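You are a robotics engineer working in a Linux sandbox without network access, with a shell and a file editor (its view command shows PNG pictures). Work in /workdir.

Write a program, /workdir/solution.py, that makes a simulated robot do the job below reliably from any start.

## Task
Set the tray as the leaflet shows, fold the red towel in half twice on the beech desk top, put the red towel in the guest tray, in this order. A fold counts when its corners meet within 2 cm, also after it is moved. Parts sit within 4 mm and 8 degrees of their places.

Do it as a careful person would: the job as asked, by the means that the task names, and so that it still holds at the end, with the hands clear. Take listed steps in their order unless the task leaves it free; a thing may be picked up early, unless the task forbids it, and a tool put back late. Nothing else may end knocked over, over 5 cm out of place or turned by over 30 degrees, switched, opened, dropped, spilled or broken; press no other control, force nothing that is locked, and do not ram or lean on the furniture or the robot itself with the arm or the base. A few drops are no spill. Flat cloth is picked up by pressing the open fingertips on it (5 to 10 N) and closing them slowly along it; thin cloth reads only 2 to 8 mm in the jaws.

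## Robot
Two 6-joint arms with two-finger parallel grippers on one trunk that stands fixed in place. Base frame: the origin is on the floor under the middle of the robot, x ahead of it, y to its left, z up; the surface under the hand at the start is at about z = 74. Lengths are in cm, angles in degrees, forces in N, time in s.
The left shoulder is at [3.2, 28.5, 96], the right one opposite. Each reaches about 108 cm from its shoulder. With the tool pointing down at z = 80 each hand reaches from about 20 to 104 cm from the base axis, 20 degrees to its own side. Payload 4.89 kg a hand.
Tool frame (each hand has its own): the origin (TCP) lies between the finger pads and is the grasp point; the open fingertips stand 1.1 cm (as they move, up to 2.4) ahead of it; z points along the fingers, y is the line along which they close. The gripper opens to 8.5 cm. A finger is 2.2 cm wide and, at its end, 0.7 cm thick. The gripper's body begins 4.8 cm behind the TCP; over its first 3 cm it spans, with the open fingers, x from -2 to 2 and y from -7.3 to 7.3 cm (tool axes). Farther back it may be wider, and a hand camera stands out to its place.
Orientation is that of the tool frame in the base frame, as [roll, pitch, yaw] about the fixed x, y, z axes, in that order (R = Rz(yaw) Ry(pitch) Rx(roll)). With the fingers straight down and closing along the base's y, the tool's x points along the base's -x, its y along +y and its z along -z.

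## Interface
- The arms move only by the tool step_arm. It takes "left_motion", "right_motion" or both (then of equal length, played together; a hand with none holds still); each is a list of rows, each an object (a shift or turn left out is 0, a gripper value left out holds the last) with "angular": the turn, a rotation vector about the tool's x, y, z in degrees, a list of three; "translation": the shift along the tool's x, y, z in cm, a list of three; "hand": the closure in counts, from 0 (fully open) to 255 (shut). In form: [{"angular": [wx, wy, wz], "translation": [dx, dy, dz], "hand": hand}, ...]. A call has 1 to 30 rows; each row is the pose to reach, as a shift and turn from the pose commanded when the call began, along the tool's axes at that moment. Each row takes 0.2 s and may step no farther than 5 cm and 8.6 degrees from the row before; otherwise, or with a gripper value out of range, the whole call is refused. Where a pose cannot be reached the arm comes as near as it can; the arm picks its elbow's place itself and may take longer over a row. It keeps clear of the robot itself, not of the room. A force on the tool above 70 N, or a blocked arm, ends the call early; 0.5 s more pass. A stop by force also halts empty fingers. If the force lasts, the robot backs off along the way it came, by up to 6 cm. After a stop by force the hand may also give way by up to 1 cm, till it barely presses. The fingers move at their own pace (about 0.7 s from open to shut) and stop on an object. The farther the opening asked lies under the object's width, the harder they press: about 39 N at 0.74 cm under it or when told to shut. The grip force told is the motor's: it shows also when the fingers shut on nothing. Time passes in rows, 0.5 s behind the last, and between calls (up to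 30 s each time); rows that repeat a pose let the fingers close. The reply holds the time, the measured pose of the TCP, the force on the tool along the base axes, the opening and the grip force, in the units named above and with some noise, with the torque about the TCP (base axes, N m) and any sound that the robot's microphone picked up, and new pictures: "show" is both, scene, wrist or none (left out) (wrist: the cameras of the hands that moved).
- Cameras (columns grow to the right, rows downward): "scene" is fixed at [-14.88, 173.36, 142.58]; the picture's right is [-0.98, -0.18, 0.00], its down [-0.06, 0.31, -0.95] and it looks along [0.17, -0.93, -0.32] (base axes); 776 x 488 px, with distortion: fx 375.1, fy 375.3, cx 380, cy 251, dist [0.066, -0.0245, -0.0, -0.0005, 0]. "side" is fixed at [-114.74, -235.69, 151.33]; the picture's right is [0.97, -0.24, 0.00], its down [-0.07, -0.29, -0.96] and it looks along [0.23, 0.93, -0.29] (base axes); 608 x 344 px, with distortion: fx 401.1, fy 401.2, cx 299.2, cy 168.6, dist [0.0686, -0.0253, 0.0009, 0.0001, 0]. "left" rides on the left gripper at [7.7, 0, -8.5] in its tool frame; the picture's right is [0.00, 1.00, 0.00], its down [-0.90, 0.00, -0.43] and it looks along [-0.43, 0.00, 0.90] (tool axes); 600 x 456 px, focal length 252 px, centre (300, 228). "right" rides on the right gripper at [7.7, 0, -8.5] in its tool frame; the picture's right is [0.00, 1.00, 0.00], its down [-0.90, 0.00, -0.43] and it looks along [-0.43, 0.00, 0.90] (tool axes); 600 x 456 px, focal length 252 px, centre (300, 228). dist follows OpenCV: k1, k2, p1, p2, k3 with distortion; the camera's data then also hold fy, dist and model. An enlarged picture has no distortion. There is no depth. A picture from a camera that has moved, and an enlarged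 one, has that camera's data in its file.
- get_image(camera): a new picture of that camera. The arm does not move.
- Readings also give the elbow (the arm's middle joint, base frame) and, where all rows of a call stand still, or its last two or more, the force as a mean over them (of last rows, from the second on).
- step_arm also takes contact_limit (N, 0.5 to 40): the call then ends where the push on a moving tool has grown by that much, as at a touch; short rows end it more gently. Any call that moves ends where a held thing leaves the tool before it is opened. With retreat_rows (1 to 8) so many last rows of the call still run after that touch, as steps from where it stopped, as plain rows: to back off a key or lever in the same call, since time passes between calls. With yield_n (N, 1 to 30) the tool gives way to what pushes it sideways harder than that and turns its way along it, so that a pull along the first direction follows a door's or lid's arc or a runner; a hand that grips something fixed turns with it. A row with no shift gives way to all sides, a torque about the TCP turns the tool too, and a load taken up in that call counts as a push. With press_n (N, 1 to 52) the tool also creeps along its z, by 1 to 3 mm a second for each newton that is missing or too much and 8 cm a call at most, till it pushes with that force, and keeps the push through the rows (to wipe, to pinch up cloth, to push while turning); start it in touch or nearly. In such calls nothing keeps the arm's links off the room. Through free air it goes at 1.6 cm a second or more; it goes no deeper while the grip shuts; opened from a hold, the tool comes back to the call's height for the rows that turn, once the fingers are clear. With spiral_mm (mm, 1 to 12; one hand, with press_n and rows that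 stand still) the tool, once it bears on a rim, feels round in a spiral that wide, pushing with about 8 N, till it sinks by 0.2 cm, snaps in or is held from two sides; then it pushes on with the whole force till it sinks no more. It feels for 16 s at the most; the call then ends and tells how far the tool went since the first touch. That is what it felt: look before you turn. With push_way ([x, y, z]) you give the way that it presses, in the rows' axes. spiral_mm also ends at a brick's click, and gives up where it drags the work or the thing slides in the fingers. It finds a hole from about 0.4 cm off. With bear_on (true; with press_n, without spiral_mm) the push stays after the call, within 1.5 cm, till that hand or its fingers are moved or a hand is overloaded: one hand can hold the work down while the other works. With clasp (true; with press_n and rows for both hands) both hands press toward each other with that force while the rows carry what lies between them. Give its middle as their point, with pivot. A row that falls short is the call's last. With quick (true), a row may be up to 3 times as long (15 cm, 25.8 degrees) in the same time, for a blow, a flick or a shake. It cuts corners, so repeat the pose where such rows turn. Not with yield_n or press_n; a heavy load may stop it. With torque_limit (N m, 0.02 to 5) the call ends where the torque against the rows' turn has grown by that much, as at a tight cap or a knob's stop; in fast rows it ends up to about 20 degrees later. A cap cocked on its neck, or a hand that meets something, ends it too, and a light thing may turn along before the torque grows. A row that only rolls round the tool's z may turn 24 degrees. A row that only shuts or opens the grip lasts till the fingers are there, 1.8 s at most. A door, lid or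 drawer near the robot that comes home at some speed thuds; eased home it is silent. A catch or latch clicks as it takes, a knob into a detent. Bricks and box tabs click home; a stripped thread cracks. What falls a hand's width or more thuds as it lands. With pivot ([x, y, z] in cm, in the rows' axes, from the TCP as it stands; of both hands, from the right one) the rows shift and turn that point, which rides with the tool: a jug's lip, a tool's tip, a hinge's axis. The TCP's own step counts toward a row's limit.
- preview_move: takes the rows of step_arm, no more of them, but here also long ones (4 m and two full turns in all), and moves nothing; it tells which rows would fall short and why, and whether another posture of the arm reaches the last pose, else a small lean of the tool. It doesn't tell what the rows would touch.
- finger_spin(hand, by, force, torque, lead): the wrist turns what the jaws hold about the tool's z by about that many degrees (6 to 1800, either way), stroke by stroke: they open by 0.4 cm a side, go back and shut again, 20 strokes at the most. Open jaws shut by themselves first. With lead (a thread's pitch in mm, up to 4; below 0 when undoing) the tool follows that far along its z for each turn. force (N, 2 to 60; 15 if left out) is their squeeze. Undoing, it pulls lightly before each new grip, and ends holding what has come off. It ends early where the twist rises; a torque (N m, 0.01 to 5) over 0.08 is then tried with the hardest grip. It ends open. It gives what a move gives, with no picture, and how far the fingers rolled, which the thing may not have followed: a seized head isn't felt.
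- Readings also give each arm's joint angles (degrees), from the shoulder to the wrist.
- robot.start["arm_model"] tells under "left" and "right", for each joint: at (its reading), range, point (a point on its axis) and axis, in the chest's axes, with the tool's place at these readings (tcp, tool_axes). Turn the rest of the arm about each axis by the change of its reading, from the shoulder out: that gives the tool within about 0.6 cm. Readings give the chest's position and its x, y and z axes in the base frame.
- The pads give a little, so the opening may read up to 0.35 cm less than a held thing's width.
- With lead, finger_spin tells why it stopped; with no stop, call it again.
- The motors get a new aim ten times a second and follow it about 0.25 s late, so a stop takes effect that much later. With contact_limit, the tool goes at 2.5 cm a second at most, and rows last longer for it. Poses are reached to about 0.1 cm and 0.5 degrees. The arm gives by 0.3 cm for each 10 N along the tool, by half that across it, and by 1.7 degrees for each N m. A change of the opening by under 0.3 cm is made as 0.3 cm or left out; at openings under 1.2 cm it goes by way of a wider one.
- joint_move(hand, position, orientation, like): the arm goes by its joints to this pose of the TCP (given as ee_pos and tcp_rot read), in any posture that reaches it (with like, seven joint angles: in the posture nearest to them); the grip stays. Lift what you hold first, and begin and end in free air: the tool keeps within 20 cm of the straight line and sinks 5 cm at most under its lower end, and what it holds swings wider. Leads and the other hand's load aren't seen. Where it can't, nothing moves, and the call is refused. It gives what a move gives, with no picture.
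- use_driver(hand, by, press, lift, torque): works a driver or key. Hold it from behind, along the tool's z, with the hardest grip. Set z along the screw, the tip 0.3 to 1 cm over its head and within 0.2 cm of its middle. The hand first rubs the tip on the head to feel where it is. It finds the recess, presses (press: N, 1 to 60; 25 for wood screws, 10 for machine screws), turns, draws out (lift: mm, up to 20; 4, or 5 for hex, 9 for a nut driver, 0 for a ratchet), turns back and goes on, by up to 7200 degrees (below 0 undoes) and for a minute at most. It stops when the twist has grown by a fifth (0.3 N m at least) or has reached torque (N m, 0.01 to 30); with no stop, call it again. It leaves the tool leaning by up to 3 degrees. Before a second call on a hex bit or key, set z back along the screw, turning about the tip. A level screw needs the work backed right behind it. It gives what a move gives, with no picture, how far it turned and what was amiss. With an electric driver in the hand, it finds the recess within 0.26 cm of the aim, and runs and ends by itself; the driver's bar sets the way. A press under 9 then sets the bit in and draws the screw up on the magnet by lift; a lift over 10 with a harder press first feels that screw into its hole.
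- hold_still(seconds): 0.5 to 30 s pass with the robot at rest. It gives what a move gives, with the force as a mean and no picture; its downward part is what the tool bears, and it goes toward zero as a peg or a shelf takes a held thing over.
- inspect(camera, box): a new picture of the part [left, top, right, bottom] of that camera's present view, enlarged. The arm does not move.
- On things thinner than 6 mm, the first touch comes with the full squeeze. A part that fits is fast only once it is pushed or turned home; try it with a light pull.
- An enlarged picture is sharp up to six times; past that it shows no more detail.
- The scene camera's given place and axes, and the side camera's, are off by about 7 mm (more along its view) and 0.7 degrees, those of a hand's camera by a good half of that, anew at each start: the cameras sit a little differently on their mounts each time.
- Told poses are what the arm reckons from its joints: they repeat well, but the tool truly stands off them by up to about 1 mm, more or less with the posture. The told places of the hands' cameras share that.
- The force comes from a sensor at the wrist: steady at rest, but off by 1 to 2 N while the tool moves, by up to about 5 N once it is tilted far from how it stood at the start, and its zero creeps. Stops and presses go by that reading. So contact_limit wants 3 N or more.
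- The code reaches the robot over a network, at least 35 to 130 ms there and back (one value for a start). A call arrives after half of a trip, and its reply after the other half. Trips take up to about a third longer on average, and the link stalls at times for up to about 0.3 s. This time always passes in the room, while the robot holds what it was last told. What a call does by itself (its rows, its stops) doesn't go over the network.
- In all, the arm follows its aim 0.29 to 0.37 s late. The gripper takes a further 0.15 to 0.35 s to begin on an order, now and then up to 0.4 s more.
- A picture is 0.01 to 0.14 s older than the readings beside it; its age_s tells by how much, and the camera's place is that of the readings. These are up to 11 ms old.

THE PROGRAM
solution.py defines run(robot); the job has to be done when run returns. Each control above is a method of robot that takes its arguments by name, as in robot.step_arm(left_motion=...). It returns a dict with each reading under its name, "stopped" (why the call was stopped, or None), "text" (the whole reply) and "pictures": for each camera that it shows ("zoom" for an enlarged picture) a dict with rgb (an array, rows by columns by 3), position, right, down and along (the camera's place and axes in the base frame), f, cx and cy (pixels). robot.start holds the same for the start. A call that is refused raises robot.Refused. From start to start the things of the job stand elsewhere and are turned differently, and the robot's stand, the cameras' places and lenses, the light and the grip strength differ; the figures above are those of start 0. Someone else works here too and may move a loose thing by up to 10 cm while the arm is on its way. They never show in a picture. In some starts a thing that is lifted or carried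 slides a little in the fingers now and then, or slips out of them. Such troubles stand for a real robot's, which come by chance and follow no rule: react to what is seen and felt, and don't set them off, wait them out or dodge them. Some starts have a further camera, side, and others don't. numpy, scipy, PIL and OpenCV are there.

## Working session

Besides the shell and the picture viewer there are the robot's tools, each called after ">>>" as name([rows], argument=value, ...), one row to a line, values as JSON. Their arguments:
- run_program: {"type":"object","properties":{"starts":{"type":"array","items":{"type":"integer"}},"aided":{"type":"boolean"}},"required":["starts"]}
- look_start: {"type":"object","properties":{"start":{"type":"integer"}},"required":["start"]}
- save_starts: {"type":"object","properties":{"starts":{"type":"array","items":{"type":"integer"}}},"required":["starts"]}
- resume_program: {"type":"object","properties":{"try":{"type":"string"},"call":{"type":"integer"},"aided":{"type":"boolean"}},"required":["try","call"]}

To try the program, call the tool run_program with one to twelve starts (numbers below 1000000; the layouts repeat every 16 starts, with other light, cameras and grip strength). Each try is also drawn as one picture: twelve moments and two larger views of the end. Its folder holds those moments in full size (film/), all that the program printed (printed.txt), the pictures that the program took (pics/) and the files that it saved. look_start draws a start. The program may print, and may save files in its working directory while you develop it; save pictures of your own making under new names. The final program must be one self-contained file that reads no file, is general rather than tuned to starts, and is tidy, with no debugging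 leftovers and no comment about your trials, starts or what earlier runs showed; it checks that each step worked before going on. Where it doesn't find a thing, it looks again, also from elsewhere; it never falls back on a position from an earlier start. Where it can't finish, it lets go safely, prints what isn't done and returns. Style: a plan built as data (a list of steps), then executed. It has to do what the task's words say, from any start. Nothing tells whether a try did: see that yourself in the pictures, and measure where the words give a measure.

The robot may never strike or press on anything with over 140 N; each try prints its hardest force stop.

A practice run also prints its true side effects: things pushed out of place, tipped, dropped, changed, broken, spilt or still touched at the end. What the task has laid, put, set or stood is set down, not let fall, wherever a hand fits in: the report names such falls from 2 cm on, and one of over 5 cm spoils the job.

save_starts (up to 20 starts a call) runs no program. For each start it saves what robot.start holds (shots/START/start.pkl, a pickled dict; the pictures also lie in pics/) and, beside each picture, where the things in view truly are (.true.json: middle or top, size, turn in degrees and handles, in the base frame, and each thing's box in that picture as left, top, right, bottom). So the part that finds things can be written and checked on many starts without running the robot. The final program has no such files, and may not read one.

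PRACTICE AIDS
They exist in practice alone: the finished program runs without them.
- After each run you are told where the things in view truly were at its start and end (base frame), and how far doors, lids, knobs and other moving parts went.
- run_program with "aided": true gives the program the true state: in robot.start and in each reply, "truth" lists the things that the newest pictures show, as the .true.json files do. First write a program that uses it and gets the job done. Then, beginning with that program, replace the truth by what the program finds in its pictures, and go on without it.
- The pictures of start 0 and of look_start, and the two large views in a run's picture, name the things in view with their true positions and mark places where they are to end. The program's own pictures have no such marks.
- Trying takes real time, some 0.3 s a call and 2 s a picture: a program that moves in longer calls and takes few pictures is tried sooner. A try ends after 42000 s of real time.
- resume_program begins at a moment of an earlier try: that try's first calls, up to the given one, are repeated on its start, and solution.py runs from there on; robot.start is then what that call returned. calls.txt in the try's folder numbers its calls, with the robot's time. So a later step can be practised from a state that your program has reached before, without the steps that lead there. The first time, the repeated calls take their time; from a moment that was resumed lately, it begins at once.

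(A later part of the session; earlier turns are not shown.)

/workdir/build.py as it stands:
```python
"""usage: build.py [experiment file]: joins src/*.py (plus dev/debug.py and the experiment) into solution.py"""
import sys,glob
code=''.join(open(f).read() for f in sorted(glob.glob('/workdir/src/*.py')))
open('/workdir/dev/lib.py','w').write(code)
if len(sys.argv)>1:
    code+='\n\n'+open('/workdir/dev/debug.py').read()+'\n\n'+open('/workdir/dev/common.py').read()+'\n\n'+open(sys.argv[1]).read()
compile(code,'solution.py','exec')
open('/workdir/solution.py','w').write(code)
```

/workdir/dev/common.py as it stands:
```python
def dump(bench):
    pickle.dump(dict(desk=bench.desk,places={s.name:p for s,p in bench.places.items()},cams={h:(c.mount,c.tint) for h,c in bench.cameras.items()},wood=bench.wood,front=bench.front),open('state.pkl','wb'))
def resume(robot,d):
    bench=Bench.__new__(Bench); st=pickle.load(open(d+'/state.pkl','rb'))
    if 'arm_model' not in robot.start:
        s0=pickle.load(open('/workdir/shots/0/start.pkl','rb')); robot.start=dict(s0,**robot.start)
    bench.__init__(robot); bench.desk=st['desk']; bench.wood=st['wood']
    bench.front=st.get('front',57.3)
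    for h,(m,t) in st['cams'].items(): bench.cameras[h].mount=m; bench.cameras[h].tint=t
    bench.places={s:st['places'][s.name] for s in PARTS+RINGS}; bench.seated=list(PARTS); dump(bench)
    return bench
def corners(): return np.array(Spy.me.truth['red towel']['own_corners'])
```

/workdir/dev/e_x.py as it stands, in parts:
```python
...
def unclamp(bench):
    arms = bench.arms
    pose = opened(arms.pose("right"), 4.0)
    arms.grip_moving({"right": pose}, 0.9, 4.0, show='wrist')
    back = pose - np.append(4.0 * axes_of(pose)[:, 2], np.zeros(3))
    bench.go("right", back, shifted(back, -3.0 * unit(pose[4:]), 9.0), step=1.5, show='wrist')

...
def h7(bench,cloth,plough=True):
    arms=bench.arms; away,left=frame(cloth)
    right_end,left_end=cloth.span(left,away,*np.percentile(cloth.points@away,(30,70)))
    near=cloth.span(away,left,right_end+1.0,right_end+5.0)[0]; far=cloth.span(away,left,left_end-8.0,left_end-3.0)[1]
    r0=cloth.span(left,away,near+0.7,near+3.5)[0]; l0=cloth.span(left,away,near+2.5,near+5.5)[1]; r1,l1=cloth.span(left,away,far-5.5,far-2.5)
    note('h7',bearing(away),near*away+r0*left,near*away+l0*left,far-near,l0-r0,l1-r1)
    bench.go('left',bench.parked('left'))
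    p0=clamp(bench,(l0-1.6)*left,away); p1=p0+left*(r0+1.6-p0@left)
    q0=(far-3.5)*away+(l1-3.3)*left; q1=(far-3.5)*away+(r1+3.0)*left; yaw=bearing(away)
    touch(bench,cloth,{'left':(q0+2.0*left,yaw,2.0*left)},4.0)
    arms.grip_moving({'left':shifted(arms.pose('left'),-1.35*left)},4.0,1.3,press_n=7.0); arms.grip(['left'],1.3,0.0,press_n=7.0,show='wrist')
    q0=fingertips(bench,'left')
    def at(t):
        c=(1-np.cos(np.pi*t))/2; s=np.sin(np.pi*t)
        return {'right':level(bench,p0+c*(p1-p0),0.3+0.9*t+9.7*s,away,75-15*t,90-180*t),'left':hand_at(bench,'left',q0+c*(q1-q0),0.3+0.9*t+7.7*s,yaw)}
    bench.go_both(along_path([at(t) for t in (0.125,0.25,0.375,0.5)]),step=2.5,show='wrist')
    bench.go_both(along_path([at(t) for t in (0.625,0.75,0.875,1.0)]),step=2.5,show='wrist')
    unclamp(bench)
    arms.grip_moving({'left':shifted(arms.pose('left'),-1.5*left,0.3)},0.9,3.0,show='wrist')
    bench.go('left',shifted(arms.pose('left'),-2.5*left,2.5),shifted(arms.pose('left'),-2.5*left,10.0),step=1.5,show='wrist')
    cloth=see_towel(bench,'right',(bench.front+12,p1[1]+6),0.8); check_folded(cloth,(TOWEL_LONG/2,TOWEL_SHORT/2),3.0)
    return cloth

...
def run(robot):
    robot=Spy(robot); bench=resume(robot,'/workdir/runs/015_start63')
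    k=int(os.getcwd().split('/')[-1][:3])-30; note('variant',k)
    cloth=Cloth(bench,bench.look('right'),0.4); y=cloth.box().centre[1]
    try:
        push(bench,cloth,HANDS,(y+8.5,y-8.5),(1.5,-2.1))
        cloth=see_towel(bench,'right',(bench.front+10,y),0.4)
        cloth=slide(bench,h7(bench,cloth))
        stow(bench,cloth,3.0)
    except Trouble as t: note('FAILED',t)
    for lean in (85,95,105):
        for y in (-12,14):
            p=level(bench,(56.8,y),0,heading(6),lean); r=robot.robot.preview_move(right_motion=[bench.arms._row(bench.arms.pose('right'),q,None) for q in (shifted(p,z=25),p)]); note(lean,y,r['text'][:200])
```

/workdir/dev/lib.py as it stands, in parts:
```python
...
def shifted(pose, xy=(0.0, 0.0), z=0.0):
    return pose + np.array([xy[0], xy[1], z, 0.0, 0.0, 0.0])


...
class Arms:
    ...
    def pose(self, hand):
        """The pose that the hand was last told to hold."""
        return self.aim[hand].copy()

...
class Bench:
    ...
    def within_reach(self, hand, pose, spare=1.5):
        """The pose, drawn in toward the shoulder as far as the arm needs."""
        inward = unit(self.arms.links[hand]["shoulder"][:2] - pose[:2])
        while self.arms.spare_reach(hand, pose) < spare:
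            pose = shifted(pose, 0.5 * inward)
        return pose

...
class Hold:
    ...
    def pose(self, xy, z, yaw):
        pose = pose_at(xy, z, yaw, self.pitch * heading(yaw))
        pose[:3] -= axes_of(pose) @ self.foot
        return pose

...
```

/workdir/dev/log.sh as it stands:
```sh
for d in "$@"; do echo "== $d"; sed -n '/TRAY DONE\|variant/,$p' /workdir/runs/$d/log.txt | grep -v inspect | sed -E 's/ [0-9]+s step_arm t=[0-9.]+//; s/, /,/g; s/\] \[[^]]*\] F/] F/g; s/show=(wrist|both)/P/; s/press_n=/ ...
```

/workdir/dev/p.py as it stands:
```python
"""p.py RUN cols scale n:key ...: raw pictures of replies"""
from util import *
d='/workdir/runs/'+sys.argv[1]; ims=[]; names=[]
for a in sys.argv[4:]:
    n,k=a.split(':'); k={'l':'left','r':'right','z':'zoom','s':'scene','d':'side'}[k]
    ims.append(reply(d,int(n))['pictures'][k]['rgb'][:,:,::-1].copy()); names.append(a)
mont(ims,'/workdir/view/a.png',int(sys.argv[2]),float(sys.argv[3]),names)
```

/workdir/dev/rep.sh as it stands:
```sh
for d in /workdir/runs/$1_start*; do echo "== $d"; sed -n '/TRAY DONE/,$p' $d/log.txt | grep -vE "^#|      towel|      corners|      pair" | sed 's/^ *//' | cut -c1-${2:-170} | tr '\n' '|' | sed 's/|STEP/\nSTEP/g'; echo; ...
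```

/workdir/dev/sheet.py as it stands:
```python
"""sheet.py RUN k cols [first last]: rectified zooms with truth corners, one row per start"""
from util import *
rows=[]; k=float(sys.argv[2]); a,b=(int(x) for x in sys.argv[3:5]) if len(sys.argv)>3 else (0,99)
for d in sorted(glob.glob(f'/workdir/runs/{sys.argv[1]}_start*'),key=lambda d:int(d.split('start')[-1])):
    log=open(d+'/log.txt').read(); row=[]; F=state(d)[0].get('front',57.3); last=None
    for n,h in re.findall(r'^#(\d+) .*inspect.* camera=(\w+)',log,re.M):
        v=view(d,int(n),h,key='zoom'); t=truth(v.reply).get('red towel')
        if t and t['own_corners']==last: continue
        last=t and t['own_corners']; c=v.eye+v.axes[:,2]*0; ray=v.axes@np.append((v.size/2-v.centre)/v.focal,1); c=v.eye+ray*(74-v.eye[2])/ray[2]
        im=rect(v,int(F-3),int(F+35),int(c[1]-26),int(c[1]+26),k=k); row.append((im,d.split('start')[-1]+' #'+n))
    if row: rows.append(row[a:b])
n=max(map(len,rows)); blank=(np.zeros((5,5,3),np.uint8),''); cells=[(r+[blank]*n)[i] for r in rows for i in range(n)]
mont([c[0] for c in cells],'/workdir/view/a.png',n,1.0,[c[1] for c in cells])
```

View /workdir/start0/pics/000_scene.png

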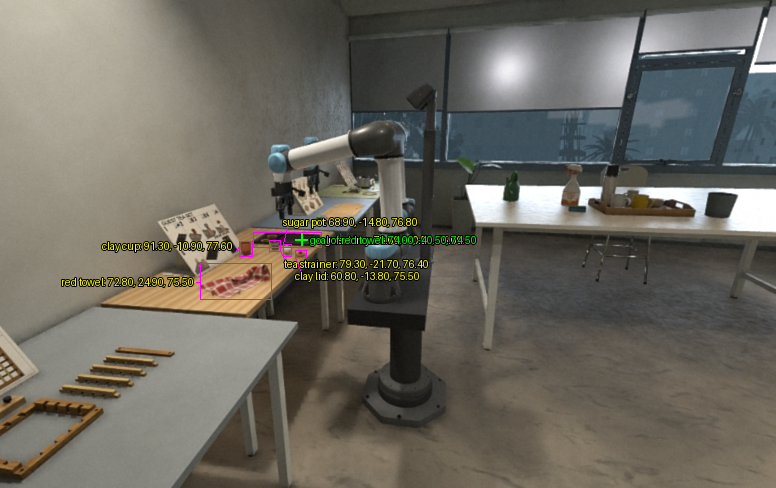

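```bash
cd /workdir && python - <<'E'
s=open('dev/e_x.py').read()
s=s.replace("shifted(arms.pose('left'),-2.5*left,2.5),shifted(arms.pose('left'),-2.5*left,10.0),step=1.5","shifted(arms.pose('left'),-2.5*left,2.5),bench.within_reach('left',shifted(arms.pose('left'),-2.5*left,10.0)),step=1.5")
s=s[:s.index("    for lean in (85,95,105)")]
s=s.replace("-30; note","-31; note")
open('dev/e_x.py','w').write(s)
E
python build.py dev/e_x.py
```

```text
(no output)
```

>>> resume_program(try="015_start63", call=115, aided=true)

```text
start 63: the program ran to its end; ended at 410 s after 44 calls; force stops 0; side effects: none; picture: runs/031_start63/film.png
truly, at the start (base frame, cm): clay cup middle [91.0, -3.0, 77.6], turned -171.0 degrees; tea strainer middle [77.9, -11.0, 76.4], turned -62.0 degrees; clay lid middle [81.6, 0.2, 75.5], turned 166.0 degrees; sugar pot middle [86.2, -14.9, 76.8], turned 110.0 degrees; red towel middle [87.2, 31.9, 75.6], its own corners [[81.0, 31.4, 74.8], [84.6, 22.3, 74.1], [100.3, 44.0, 74.1], [87.1, 48.8, 74.1]], 37% lying open; beech desk top top [92.8, 4.0, 74.0], turned -90.0 degrees; guest tray top [79.0, -30.5, 74.5], turned -90.0 degrees; guest tray middle [84.6, -30.5, 75.0], turned -90.0 degrees
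truly, at the end (base frame, cm): clay cup middle [97.1, -35.1, 78.1], turned -171.0 degrees; tea strainer middle [97.2, -35.1, 80.1], turned -61.0 degrees; clay lid middle [97.3, -35.2, 83.4], turned 165.0 degrees; sugar pot middle [97.0, -25.5, 77.3], turned 96.0 degrees; red towel middle [78.0, -29.6, 75.7], its own corners [[68.2, -35.3, 74.8], [70.2, -37.5, 74.8], [70.1, -37.8, 74.6], [69.6, -35.6, 74.9]], 24% lying open; beech desk top top [92.8, 4.0, 74.0], turned -90.0 degrees; guest tray top [79.0, -30.5, 74.5], turned -90.0 degrees; guest tray middle [84.6, -30.5, 75.0], turned -90.0 degrees
```

```bash
cd /workdir && sh dev/log.sh 031_start63 | tail -n +26
```

```text
#18 | l2 [76.03,14.42,76.6] F[-0.8,-1.4,7.2] o0.24 p7.0 P
      towel [[66.1,-12.6,74.1],[60.6,14.5,74.6],[60.2,13.9,74.8],[67.0,-12.7,74.6]] 0.5 76.4
#19 | l14 [78.17,3.98,84.78] F[-2.4,0.1,0.4] o0.24 | r14 [61.86,0.5,85.36] F[3.1,1.1,-1.3] o0.24 P
      towel [[66.3,-13.0,74.1],[64.1,1.0,86.4],[63.4,0.8,86.0],[67.1,-13.0,74.7]] 0.31 86.4
#20 | l14 [80.36,-6.49,77.53] F[-5.5,-1.6,0.8] o0.24 | r14 [64.72,-11.41,76.42] F[5.6,2.4,-0.1] o0.27 P
      towel [[66.2,-13.0,74.1],[66.7,-13.0,75.6],[65.9,-12.2,75.8],[67.1,-13.1,74.5]] 0.25 78.5
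#21 | r7 [65.73,-11.13,78.02] F[0.4,0.2,-1.9] o3.99 P
      towel [[66.2,-13.0,74.1],[66.5,-12.9,76.0],[66.7,-12.8,75.6],[67.2,-13.1,74.6]] 0.25 78.6
#22 | r10 [59.45,-12.42,89.04] F[0.7,0.5,-1.8] o3.99 P
      towel [[66.2,-13.0,74.1],[66.5,-12.9,75.8],[66.7,-12.8,75.5],[67.1,-13.1,74.6]] 0.25 78.5
#23 | l5 [80.77,-7.85,77.81] F[-0.1,0.6,0.5] o3.03 P
      towel [[66.2,-13.0,74.1],[66.6,-13.0,74.5],[66.4,-12.9,74.4],[67.1,-13.2,74.3]] 0.25 78.8
#24 | l9 [79.3,-8.83,87.84] F[0.4,0.0,0.9] o3.03 P
      towel [[66.2,-13.0,74.1],[67.4,-15.4,74.3],[67.7,-15.4,74.1],[67.2,-13.2,74.5]] 0.28 76.0
#25 | l15 [61.99,41.99,101.97] F[-0.6,0.4,0.7] o8.49 | r15 [74.27,-4.81,111.96] F[0.1,-0.4,-0.5] o8.52 P
   TRUTH [[66.2,-13.0,74.1],[67.4,-15.4,74.3],[67.7,-15.4,74.1],[67.2,-13.2,74.5]] all 2.83
   folded? share 0.269 [75.  -5.9] [19.9 14.2] 14.2 0.2
overhang -4.296135288828879 14.212002754211426 19.70425334572792
slide [ 66.54613529 -12.80070004] -16.212002754211426 [-4.07387965 -0.        ]
#27 | r18 [74.86,-1.03,76.28] F[-0.1,-0.6,1.0] o7.53 P
      towel [[66.2,-13.0,74.1],[67.5,-15.4,74.3],[67.7,-15.3,74.1],[67.2,-13.1,74.5]] 0.28 76.1
   pinch at right [74.9 -1. ] changed 0.04
#28 | r4 [74.88,-1.06,75.95] F[0.1,-0.8,4.9] o7.56 p7.0
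#29 | r7 [70.86,-0.98,75.86] F[2.5,-0.1,5.0] o7.59 p6.0 P
      towel [[60.3,-10.4,73.7],[60.7,-13.0,74.3],[61.1,-13.1,74.1],[61.1,-10.8,74.4]] 0.26 76.1
#30 | l16 [61.99,41.97,101.98] F[0.2,0.1,0.7] o8.49 | r16 [72.26,-5.79,111.97] F[0.1,0.1,-0.2] o8.49 P
      towel [[60.4,-10.4,73.2],[60.7,-13.0,74.4],[61.0,-13.1,74.0],[61.0,-10.8,74.3]] 0.26 76.0
   TRUTH [[60.4,-10.4,73.2],[60.7,-13.0,74.4],[61.0,-13.1,74.0],[61.0,-10.8,74.3]] all 2.88
overhang 2.7666540499948624 2.093729019165039 20.800082967616618
   tray [ 79.25 -30.5 ] guess [ 78.9 -30.4] score 0.78
#32 | r19 [54.38,-10.25,75.03] F[0.7,0.4,-1.7] o5.49 
#33 | r5 [60.47,-10.06,75.1] F[0.3,0.3,-1.3] o5.49 P
#34 | r4 [60.03,-9.99,76.72] F[0.8,0.5,-1.6] o5.49 P
      towel [[60.1,-10.4,74.0],[60.7,-13.0,74.4],[61.0,-13.1,74.1],[61.0,-10.8,74.4]] 0.27 76.0
#35 | r10 [59.43,-10.09,75.02] F[0.8,0.4,-1.3] o1.29 
#36 | r2 [59.47,-10.08,75.15] F[1.6,1.0,1.5] o0.39 P
      towel [[60.2,-10.4,74.8],[60.7,-13.1,74.8],[61.0,-13.0,74.0],[61.1,-10.8,74.7]] 0.27 76.0
clamped 0.39
stow [61.65981293 -9.96150605] [8.909209   4.19787926] 21.43135016545714
#37 | r13 [70.08,-4.38,100.3] F[1.0,0.8,-1.1] o0.39 P
      towel [[70.5,-4.9,99.8],[72.0,-6.9,100.7],[71.0,-7.7,99.5],[71.2,-5.4,99.2]] 0.09 100.7
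#38 | r12 [86.63,-25.79,100.94] F[0.3,1.6,-0.6] o0.39 P
      towel [[87.0,-26.4,100.5],[88.5,-28.4,101.4],[87.3,-29.1,100.1],[87.7,-26.9,99.9]] 0.09 101.4
#39 | r8 [78.49,-29.65,92.66] F[1.0,1.1,-0.7] o0.39 P
      towel [[79.0,-30.2,92.2],[80.2,-32.4,93.0],[79.2,-32.9,91.7],[79.6,-30.7,91.7]] 0.14 93.0
#40 | r11 [68.6,-34.28,77.89] F[2.3,2.1,2.4] o0.45 P
      towel [[69.1,-34.8,77.4],[70.3,-37.0,78.4],[69.7,-37.5,76.9],[69.9,-35.3,77.0]] 0.22 78.4
#41 | r7 [70.14,-33.73,78.93] F[0.9,1.2,-0.9] o3.99 P
      towel [[69.7,-34.7,77.6],[70.6,-37.5,77.1],[70.3,-37.7,76.7],[70.3,-35.3,76.9]] 0.23 78.3
#42 | r10 [64.3,-32.6,90.71] F[0.8,0.9,-0.7] o3.99 P
      towel [[68.2,-35.3,74.8],[70.2,-37.5,74.8],[70.1,-37.8,74.6],[69.6,-35.6,74.9]] 0.24 78.3
#43 | l17 [62.03,42.01,102.05] F[0.0,0.6,0.8] o8.49 | r17 [79.28,-30.44,111.98] F[-0.3,-0.2,-0.2] o8.52 P
   TRUTH [[68.2,-35.3,74.8],[70.2,-37.5,74.8],[70.1,-37.8,74.6],[69.6,-35.6,74.9]] all 3.15
   folded? share 0.254 [ 78.9 -29.7] [20.6 12.9] 3.2 1.9
   tray [ 79.25 -30.75] guess [ 79.2 -30.5] score 0.82
in tray [11.25  7.75]
```

```bash
cd /workdir/dev && python p.py 031_start63 3 0.9 20:r 20:l 22:r 23:l 24:l 26:z
```

```text
(no output)
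```

View /workdir/view/a.png

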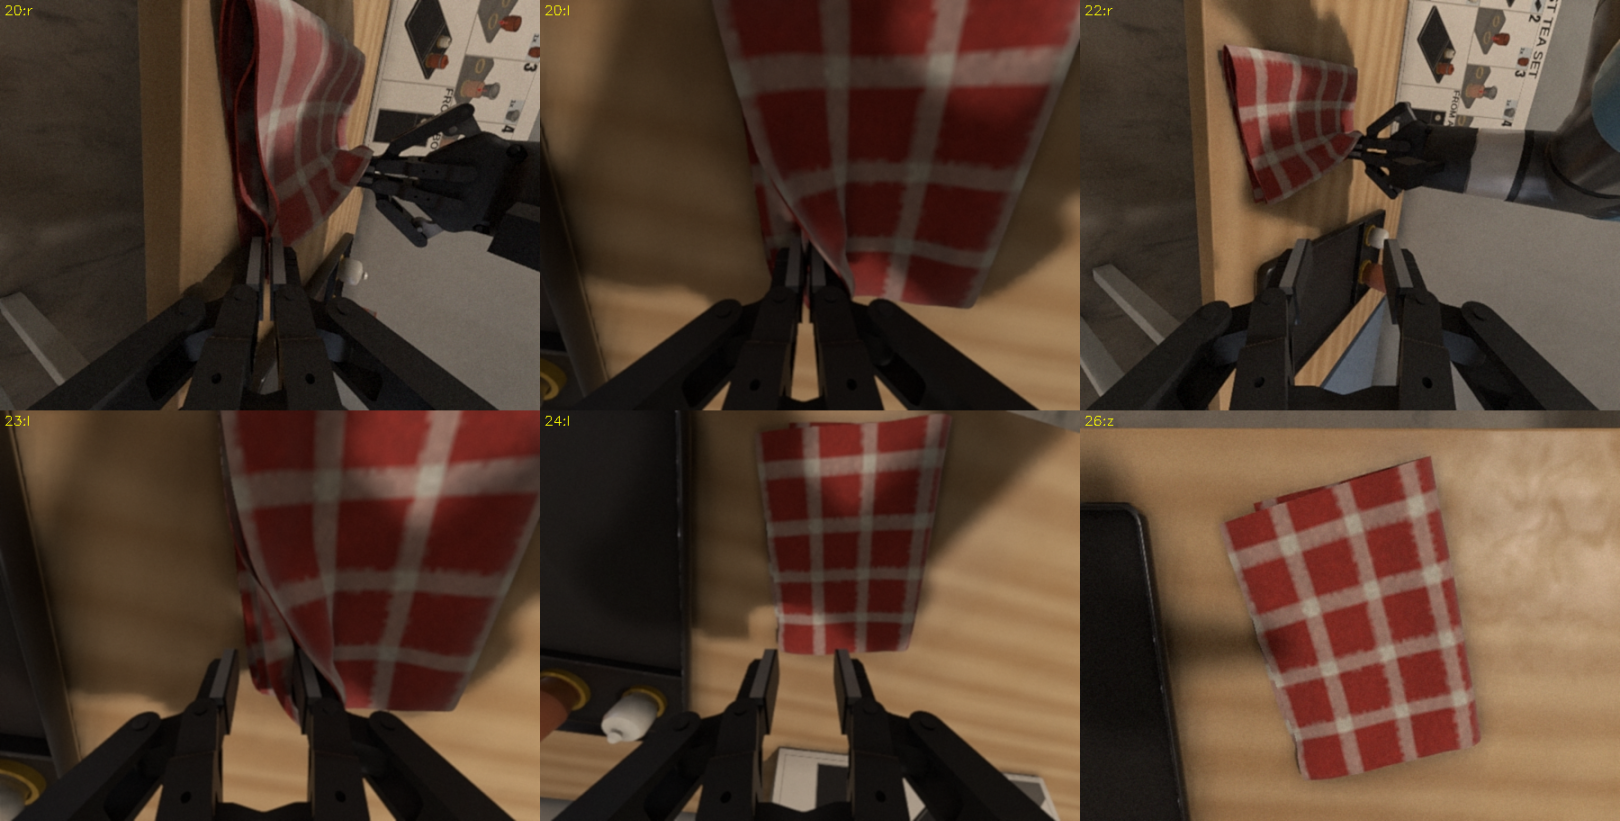

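```bash
cd /workdir/dev && python p.py 030_start63 3 0.9 18:l 19:l 20:l 22:r 23:l 24:l && cp ../view/a.png ../view/b.png && python p.py 031_start63 3 0.9 14:l 18:l 19:l 19:r 21:r 29:r; ls ../runs/031_start63/film
```

```text
00_306s.png
01_322s.png
02_322s.png
03_340s.png
04_359s.png
05_359s.png
06_382s.png
07_382s.png
08_393s.png
09_396s.png
10_396s.png
11_410s.png
```

View /workdir/view/b.png

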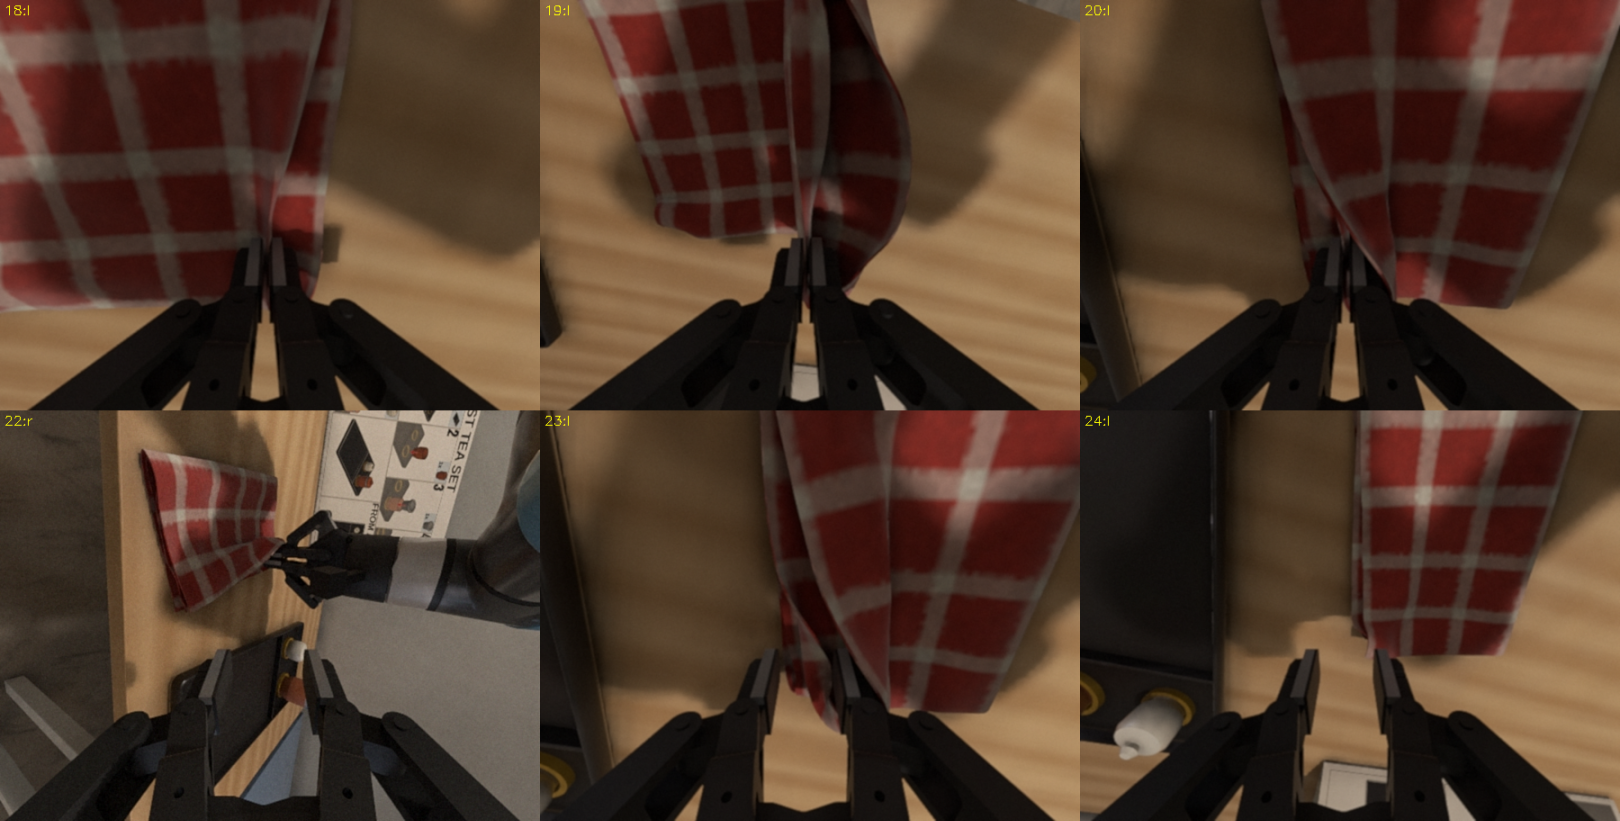

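View /workdir/view/a.png

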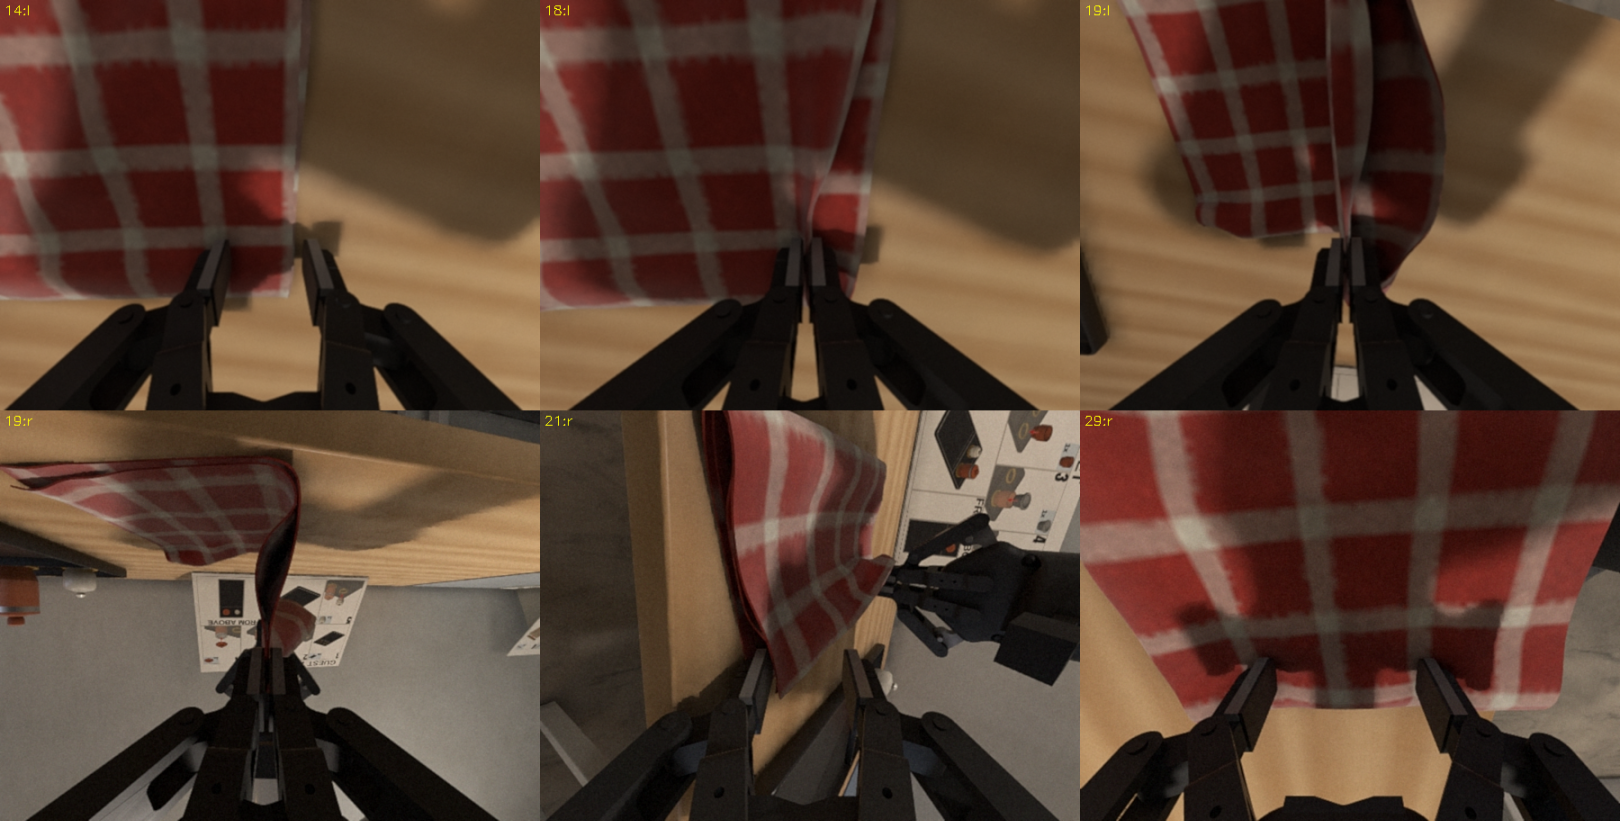

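```bash
cd /workdir
sh dev/rep.sh 015 200; cd dev; python sheet.py 015 5 0 6
```

```text
== /workdir/runs/015_start48

#17 161s step_arm t=57.4 | r3 [91.09, -10.85, 83.37] [180.0, 5.0, -180.0] F[1.0, 0.0, 2.0] o5.00  STOP stopped in row 3 (right hand): the held thing left the tool; the comma
== /workdir/runs/015_start49
TRAY DONE
STEP spread|TRUTH [[72.4, 11.2, 75.2], [78.4, 2.6, 74.1], [93.9, 21.8, 74.1], [77.5, 28.7, 74.1]] pairs 10.5 17.8 / 18.3 24.7 all 26.12|flat? share 0.44 [82.3 13.4] [27.6 17.7] 72.1 3.2 [(101, np.float32(0.18)), (128, np.float32(0.26)), (109, np.float32(0.56)), (135, np.float32(0.2)), (146, np.float32(0.46)), (114, np.float32(0.58))]|pinch at left [79.4 26.1] changed 0.01|pinched [0.24]|TRUTH [[73.8, 3.4, 74.1], [68.0, -8.3, 74.3], [77.7, 18.6, 74.2], [74.5, 32.2, 76.2]] pairs 13.1 14.1 / 28.9 28.6 all 41.06|tail [67.5  -8.25] length 37.802134736466556|pinch at right [66.7 -5.4] changed 0.04|pinched [0.29]|stretched to 43.208652740421144|TRUTH [[83.5, -4.2, 74.1], [64.9, -19.1, 76.1], [83.0, 10.2, 74.1], [62.7, 27.2, 75.4]] pairs 23.9 26.5 / 37.7 34.5 all 46.36|flat? share 0.57 [72.  3.] [24.6 22.9] 46.9 12.1 [(60, np.float32(0.39)), (57, np.float32(0.36)), (57, np.float32(0.36)), (99, np.float32(0.61)), (101, np.float32(0.6))]|pinch at left [64. 25.] changed 0.03|pinched [0.2]|TRUTH [[78.5, -6.3, 74.1], [62.2, -12.3, 74.9], [74.1, 13.6, 74.3], [74.0, 31.5, 77.6]] pairs 17.4 18.2 / 38.2 28.5 all 45.44|tail [ 61.75 -11.75] length 42.56301823584276|pinch at right [63. -9.] changed 0.02|pinched [0.24]|stretched to 43.92259327066772|TRUTH [[84.0, -5.7, 74.1], [62.8, -20.7, 76.0], [78.9, 11.3, 74.1], [62.0, 25.7, 75.1]] pairs 26.0 22.2 / 38.4 35.9 all 46.42|flat? share 0.58 [71.5  1.5] [25.6 22.5] 50.3 11.6 [(53, np.float32(0.47)), (60, np.float32(0.31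)), (119, np.float32(0.64)), (98, np.float32(0.61))]|pinch at left [77.2 10.6] changed 0.02|pinch at right [ 63.3 -18.2] changed 0.03|pinched [4.05, 4.16]|stretched to 37.99570612931879|TRUTH [[84.0, -5.7, 74.1], [62.3, -20.6, 75.8], [81.2, 11.1, 74.1], [61.7, 25.5, 75.2]] pairs 26.4 24.3 / 38.4 36.9 all 46.11|flat? share 0.58 [71.5  1.6] [25.7 22.2] 52.0 11.4 [(53, np.float32(0.44)), (58, np.float32(0.43)), (104, np.float32(0.6)), (97, np.float32(0.6))]|pinch at left [78.1 10.2] changed 0.01|pinch at right [ 63.  -18.3] changed 0.02|pinched [0.33, 1.17]|stretched to 32.75504512344955|TRUTH [[61.5, -15.4, 74.1], [87.5, -14.2, 74.7], [88.3, 21.9, 75.8], [63.0, 16.9, 74.1]] pairs 26.0 25.8 / 32.3 36.1 all 45.96|flat? share 0.88 [74.3  2.7] [35.7 25.8] 87.9 2.2 [(94, np.float32(0.64)), (107, np.float32(0.6)), (76, np.float32(0.46)), (71, np.float32(0.36))]|pinch at left [64.5 18. ] changed 0.02|pinch at right [ 63.7 -13. ] changed 0.01|pinched [0.48, 0.2]|stretched to 31.068510689564306|TRUTH [[57.9, -12.4, 74.1], [85.0, -13.6, 74.5], [81.2, 20.9, 74.1], [58.2, 17.9, 74.1]] pairs 27.1 23.2 / 30.3 34.7 all 41.36|flat? share 0.85 [71.6  3.5] [34.  26.2] 89.9 1.8 [(103, np.float32(0.61)), (84, np.float32(0.54)), (96, np.float32(0.61)), (87, np.float32(0.54))]|pinch at left [59.9 18.4] changed 0.01|pinch at right [ 60.3 -10.4] changed 0.00|pinched [0.44, 0.29]|stretched to 28.94014274815074|TRUTH [[58.8, -14.1, 76.0], [83.7, -14.5, 74.5], [75.5, 12.6, 74.1], [57.8, 17.7, 74.1]] pairs 24.9 18.4 / 31.9 28.3 all 41.33|flat? share 0.80 [70.9  2.4] [32.3 26.2] 90.1 1.8 [(153, np.float32(0.64)), (81, np.float32(0.39)), (73, np.float32(0.28)), (137, np.float32(0.59)), (103, np.float32(0.63))]|pinch at left [59.7 18. ] changed 0.02|pinched [0.44]|TRUTH [[75.4, 5.8, 74.8], [70.6, -11.0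, 74.4], [74.5, 7.3, 74.1], [74.0, 30.2, 76.3]] pairs 17.5 23.0 / 24.5 18.7 all 41.38|tail [ 70.5  -10.75] length 39.883447067788836|pinch at right [70.7 -7.8] changed 0.01|pinched [0.29]|stretched to 43.115765673985415|TRUTH [[81.9, -3.8, 74.9], [62.9, -21.4, 75.1], [84.1, 9.3, 75.4], [60.8, 20.6, 74.1]] pairs 25.9 25.9 / 32.3 37.3 all 42.06|FAILED the towel does not lie flat|
#98 1565s step_arm t=275.2 | l6 [77.32, 10.67, 76.41] [180.0, 0.4, -157.6] F[-0.6, 0.4, 1.3] o4.05 | r6 [63.3, -18.19, 76.21] [-179.9, 0.1, 69.3] F[0.5, 0.1, 0.5] o4.16 press_n=7.0 STOP stopped in row 2 (right hand): the held thing left the tool; the
== /workdir/runs/015_start50
TRAY DONE
STEP spread|TRUTH [[67.7, 24.5, 74.1], [75.7, 18.7, 74.1], [79.2, 41.4, 74.1], [66.3, 33.5, 74.1]] pairs 9.9 15.1 / 9.1 23.0 all 22.97|flat? share 0.34 [76.2 30.3] [24.4 17.6] 45.5 1.0 [(105, np.float32(0.32)), (128, np.float32(0.19)), (131, np.float32(0.18)), (130, np.float32(0.19)), (135, np.float32(0.43)), (115, np.float32(0.4))]|pinch at left [69.5 33. ] changed 0.10|pinched [0.34]|TRUTH [[76.7, 1.6, 74.1], [65.6, -8.6, 74.1], [73.6, 11.4, 74.1], [76.1, 31.7, 75.2]] pairs 15.1 20.5 / 30.1 21.5 all 41.66|tail [65.5  -8.25] length 38.26214459237189|pinch at right [66.  -5.3] changed 0.00|pinched [0.23]|stretched to 41.64296373070343|TRUTH [[81.0, -4.0, 75.6], [62.7, -20.0, 75.8], [83.9, 10.9, 75.3], [64.2, 25.6, 74.1]] pairs 24.3 24.6 / 34.1 37.5 all 45.66|flat? share 0.54 [72.4  4.3] [24.3 19.4] 53.9 13.7 [(47, np.float32(0.52)), (79, np.float32(0.15)), (113, np.float32(0.52)), (91, np.float32(0.52))]|pinch at left [81.8 10.4] changed 0.01|pinch at right [ 63.5 -18.4] changed 0.02|pinched [0.34, 0.15]|stretched to 35.400802182485066|TRUTH [[62.8, -16.3, 74.1], [89.0, -15.2, 74.1], [86.6, 20.5, 76.2], [61.7, 23.1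, 74.4]] pairs 26.2 25.1 / 39.4 35.8 all 47.03|flat? share 0.94 [74.   3.3] [37.3 26.3] 90.7 1.4 [(100, np.float32(0.62)), (107, np.float32(0.63)), (82, np.float32(0.28)), (81, np.float32(0.28)), (96, np.float32(0.6))]|pinch at left [63.5 21.3] changed 0.00|pinch at right [ 64.3 -14.1] changed 0.00|pinched [0.0, 0.23]|FAILED the towel is not in the left hand|
#18 173s step_arm t=59.1 | r7 [90.86, -28.64, 83.07] [179.8, 0.1, 177.8] F[0.3, 0.5, -0.2] o5.02 show=wrist STOP stopped in row 5 (right hand): the held thing left the tool; the comma
== /workdir/runs/015_start51
TRAY DONE
STEP spread|TRUTH [[70.7, 29.1, 74.1], [73.6, 19.3, 74.1], [90.2, 36.5, 74.1], [80.0, 42.7, 74.2]] pairs 10.2 11.9 / 16.5 23.9 all 24.26|flat? share 0.34 [79.6 29.3] [22.9 18.6] 4.7 3.6 [(103, np.float32(0.19)), (115, np.float32(0.03)), (113, np.float32(0.22)), (92, np.float32(0.55))]|pinch at left [90.3 33.3] changed 0.02|pinched [0.26]|TRUTH [[71.3, -9.5, 74.2], [83.3, -0.3, 74.1], [74.1, 32.7, 75.9], [76.3, 14.4, 74.1]] pairs 15.1 18.5 / 24.4 34.3 all 42.33|tail [71. -9.] length 38.12508693855865|pinch at right [70.7 -6. ] changed 0.04|pinched [0.23]|stretched to 43.37572889455064|TRUTH [[63.3, -21.5, 74.1], [83.9, -6.3, 74.1], [64.9, 26.2, 74.2], [75.8, 9.2, 74.1]] pairs 25.6 20.2 / 33.1 37.6 all 47.73|flat? share 0.59 [70.6  0.1] [25.7 19.3] 123.1 12.4 [(83, np.float32(0.31)), (94, np.float32(0.6)), (137, np.float32(0.51)), (105, np.float32(0.64))]|pinch at left [64.5 23. ] changed 0.02|pinch at right [80.6 -5.8] changed 0.01|pinched [0.36, 0.2]|stretched to 33.112606779304514|TRUTH [[63.3, -18.9, 74.1], [89.0, -16.1, 74.3], [88.8, 21.7, 74.4], [64.9, 19.0, 76.2]] pairs 25.9 24.1 / 38.0 37.8 all 47.94|flat? share 0.94 [75.3  1.2] [37.6 26.5] 92.0 1.2 [(98, np.float32(0.63)), (130, np.float32(0.61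)), (90, np.float32(0.58)), (60, np.float32(0.33))]|pinch at left [67.  17.9] changed 0.03|pinch at right [ 65.5 -16.3] changed 0.00|pinched [0.26, 0.23]|stretched to 33.80152849952996|TRUTH [[57.8, -15.5, 74.1], [84.9, -14.3, 74.1], [79.1, 24.4, 74.1], [58.7, 19.4, 75.5]] pairs 27.1 21.1 / 34.9 39.1 all 45.23|flat? share 0.89 [71.7  4.2] [38.5 24.1] 94.3 3.1 [(93, np.float32(0.55)), (93, np.float32(0.56)), (88, np.float32(0.46)), (122, np.float32(0.52)), (98, np.float32(0.64))]
STEP fold_once|pinch at left [82.3  5.2] changed 0.00|pinch at right [61.3  3.3] changed 0.10|pinched [0.23, 0.4]|stretched to 22.138618456416673|TRUTH [[66.1, -13.6, 74.3], [63.7, 14.1, 74.1], [63.0, 15.8, 74.4], [65.0, -9.4, 76.1]] pairs 27.8 25.3 / 4.7 1.9 all 29.56|folded? share 0.504 [73.   1.6] [27.3 19.5] 90.2 1.0
STEP fold_twice|pinch at right [81.1  2.3] changed 0.03|pinch at left [64.8  1.2] changed 0.04|pinched [1.16, 0.43]|stretched to 16.48610714727333|TRUTH [[65.7, -7.6, 74.1], [66.4, -7.2, 74.2], [64.1, -9.1, 74.2], [66.6, -18.2, 74.2]] pairs 0.8 9.4 / 10.6 3.0 all 11.00|folded? share 0.281 [ 74.3 -15.5] [19.5 15.5] 1.0 0.9
STEP stow_towel|tray [ 74.25 -40.5 ] guess [ 74.  -40.3] score 0.90|pinch at right [ 74.4 -21.5] changed 0.01|pinched [0.4]|TRUTH [[66.6, -31.0, 74.6], [67.3, -30.9, 74.8], [64.9, -32.2, 75.4], [62.8, -34.5, 74.6]] pairs 0.7 3.2 / 5.2 2.8 all 5.77|folded? share 0.307 [ 73.9 -38.5] [21.5 15.2] -4.4 1.3|tray [ 74.25 -40.75] guess [ 74.2 -40.5] score 0.86|FAILED the towel does not lie within the tray|
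== /workdir/runs/015_start54

#18 177s step_arm t=60.5 | r9 [95.07, -36.05, 83.47] [179.7, 4.7, 177.8] F[0.1, -0.6, 1.9] o5.02 show=wrist STOP stopped in row 8 (right hand): the held thing left the tool; the comma
== /workdir/runs/015_start63
TRAY DONE
STEP spread|TRUTH [[81.0, 31.4, 74.8], [84.6, 22.3, 74.1], [100.3, 44.0, 74.1], [87.1, 48.8, 74.1]] pairs 9.8 14.0 / 18.5 26.8 all 26.78|TRUTH [[81.0, 31.4, 74.8], [84.6, 22.3, 74.1], [100.3, 44.0, 74.1], [87.1, 48.8, 74.1]] pairs 9.8 14.0 / 18.5 26.8 all 26.78|flat? share 0.38 [89.  33.5] [26.3 16.2] 70.0 1.4 [(128, np.float32(0.18)), (122, np.float32(0.24)), (135, np.float32(0.22)), (110, np.float32(0.34)), (90, np.float32(0.47))]|pinch at left [87.8 45.6] changed 0.01|pinched [0.21]|TRUTH [[78.5, 7.2, 74.1], [69.9, -9.3, 74.2], [76.9, 23.2, 74.1], [79.3, 34.1, 78.2]] pairs 18.6 11.9 / 27.2 33.2 all 44.59|tail [69.75 -9.  ] length 41.0252278408868|pinch at right [70.1 -6. ] changed 0.00|pinched [0.24]|stretched to 43.95871942190336|TRUTH [[88.9, -3.3, 74.1], [68.2, -19.4, 75.3], [89.4, 11.6, 74.1], [67.5, 26.7, 75.1]] pairs 26.3 26.6 / 36.9 37.6 all 46.11|flat? share 0.54 [78.2  4.5] [23.8 19.6] 54.1 13.8 [(62, np.float32(0.23)), (50, np.float32(0.38)), (98, np.float32(0.54)), (96, np.float32(0.53))]|pinch at left [86.2 11. ] changed 0.02|pinch at right [ 69.4 -17.7] changed 0.02|pinched [0.24, 0.24]|stretched to 33.36243143397379|TRUTH [[66.2, -14.9, 74.2], [92.9, -12.3, 74.1], [92.9, 24.1, 75.1], [67.2, 24.7, 74.2]] pairs 26.8 25.7 / 39.6 36.4 all 47.27|flat? share 0.93 [78.4  4.6] [37.2 26. ] 90.4 1.4 [(96, np.float32(0.59)), (101, np.float32(0.59)), (88, np.float32(0.5)), (72, np.float32(0.24))]|pinch at left [68.8 22.2] changed 0.00|pinch at right [ 68.1 -12.7] changed 0.00|pinched [0.21, 0.27]|stretched to 34.65737618281943|TRUTH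 [[63.5, -14.5, 74.8], [90.1, -14.2, 74.2], [89.4, 25.4, 74.4], [63.0, 22.8, 74.1]] pairs 26.6 26.5 / 37.3 39.6 all 47.57|flat? share 0.94 [77.2  5.3] [38.1 25.6] 92.6 1.6 [(82, np.float32(0.47)), (151, np.float32(0.52)), (81, np.float32(0.21)), (90, np.float32(0.5)), (98, np.float32(0.55))]
STEP fold_once|pinch at left [88.6  5.5] changed 0.01|pinch at right [66.   4.7] changed 0.16|pinched [0.33, 0.21]|stretched to 24.201475151431847|TRUTH [[69.2, -9.9, 74.1], [68.5, 17.8, 74.1], [68.3, 17.4, 74.6], [70.0, -10.1, 74.8]] pairs 27.7 27.6 / 1.1 0.7 all 27.95|folded? share 0.489 [78.4  4.1] [26.9 19. ] 92.4 0.6
STEP fold_twice|pinch at right [86.3  4.3] changed 0.01|pinch at left [70.5  3.9] changed 0.06|pinched [0.36, 0.39]|stretched to 16.39196192178937|TRUTH [[69.0, 0.2, 74.2], [69.0, 2.7, 74.1], [68.0, 0.9, 75.0], [69.4, -0.4, 74.1]] pairs 2.5 2.1 / 0.7 2.2 all 3.13|folded? share 0.272 [78.4 -5.1] [19.4 14.9] 5.1 0.7
STEP stow_towel|tray [ 79.25 -30.5 ] guess [ 78.9 -30.4] score 0.87|pinch at right [ 79.  -11.2] changed 0.02|pinched [0.24]|TRUTH [[69.1, -23.7, 75.1], [69.1, -21.3, 74.7], [69.1, -23.9, 76.0], [69.5, -22.6, 74.6]] pairs 2.4 2.0 / 1.3 2.9 all 2.91|folded? share 0.283 [ 79.1 -28.5] [19.  15.7] 10.5 2.3|tray [ 79.25 -30.75] guess [ 79.2 -30.5] score 0.83|FAILED the towel does not lie within the tray|
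```

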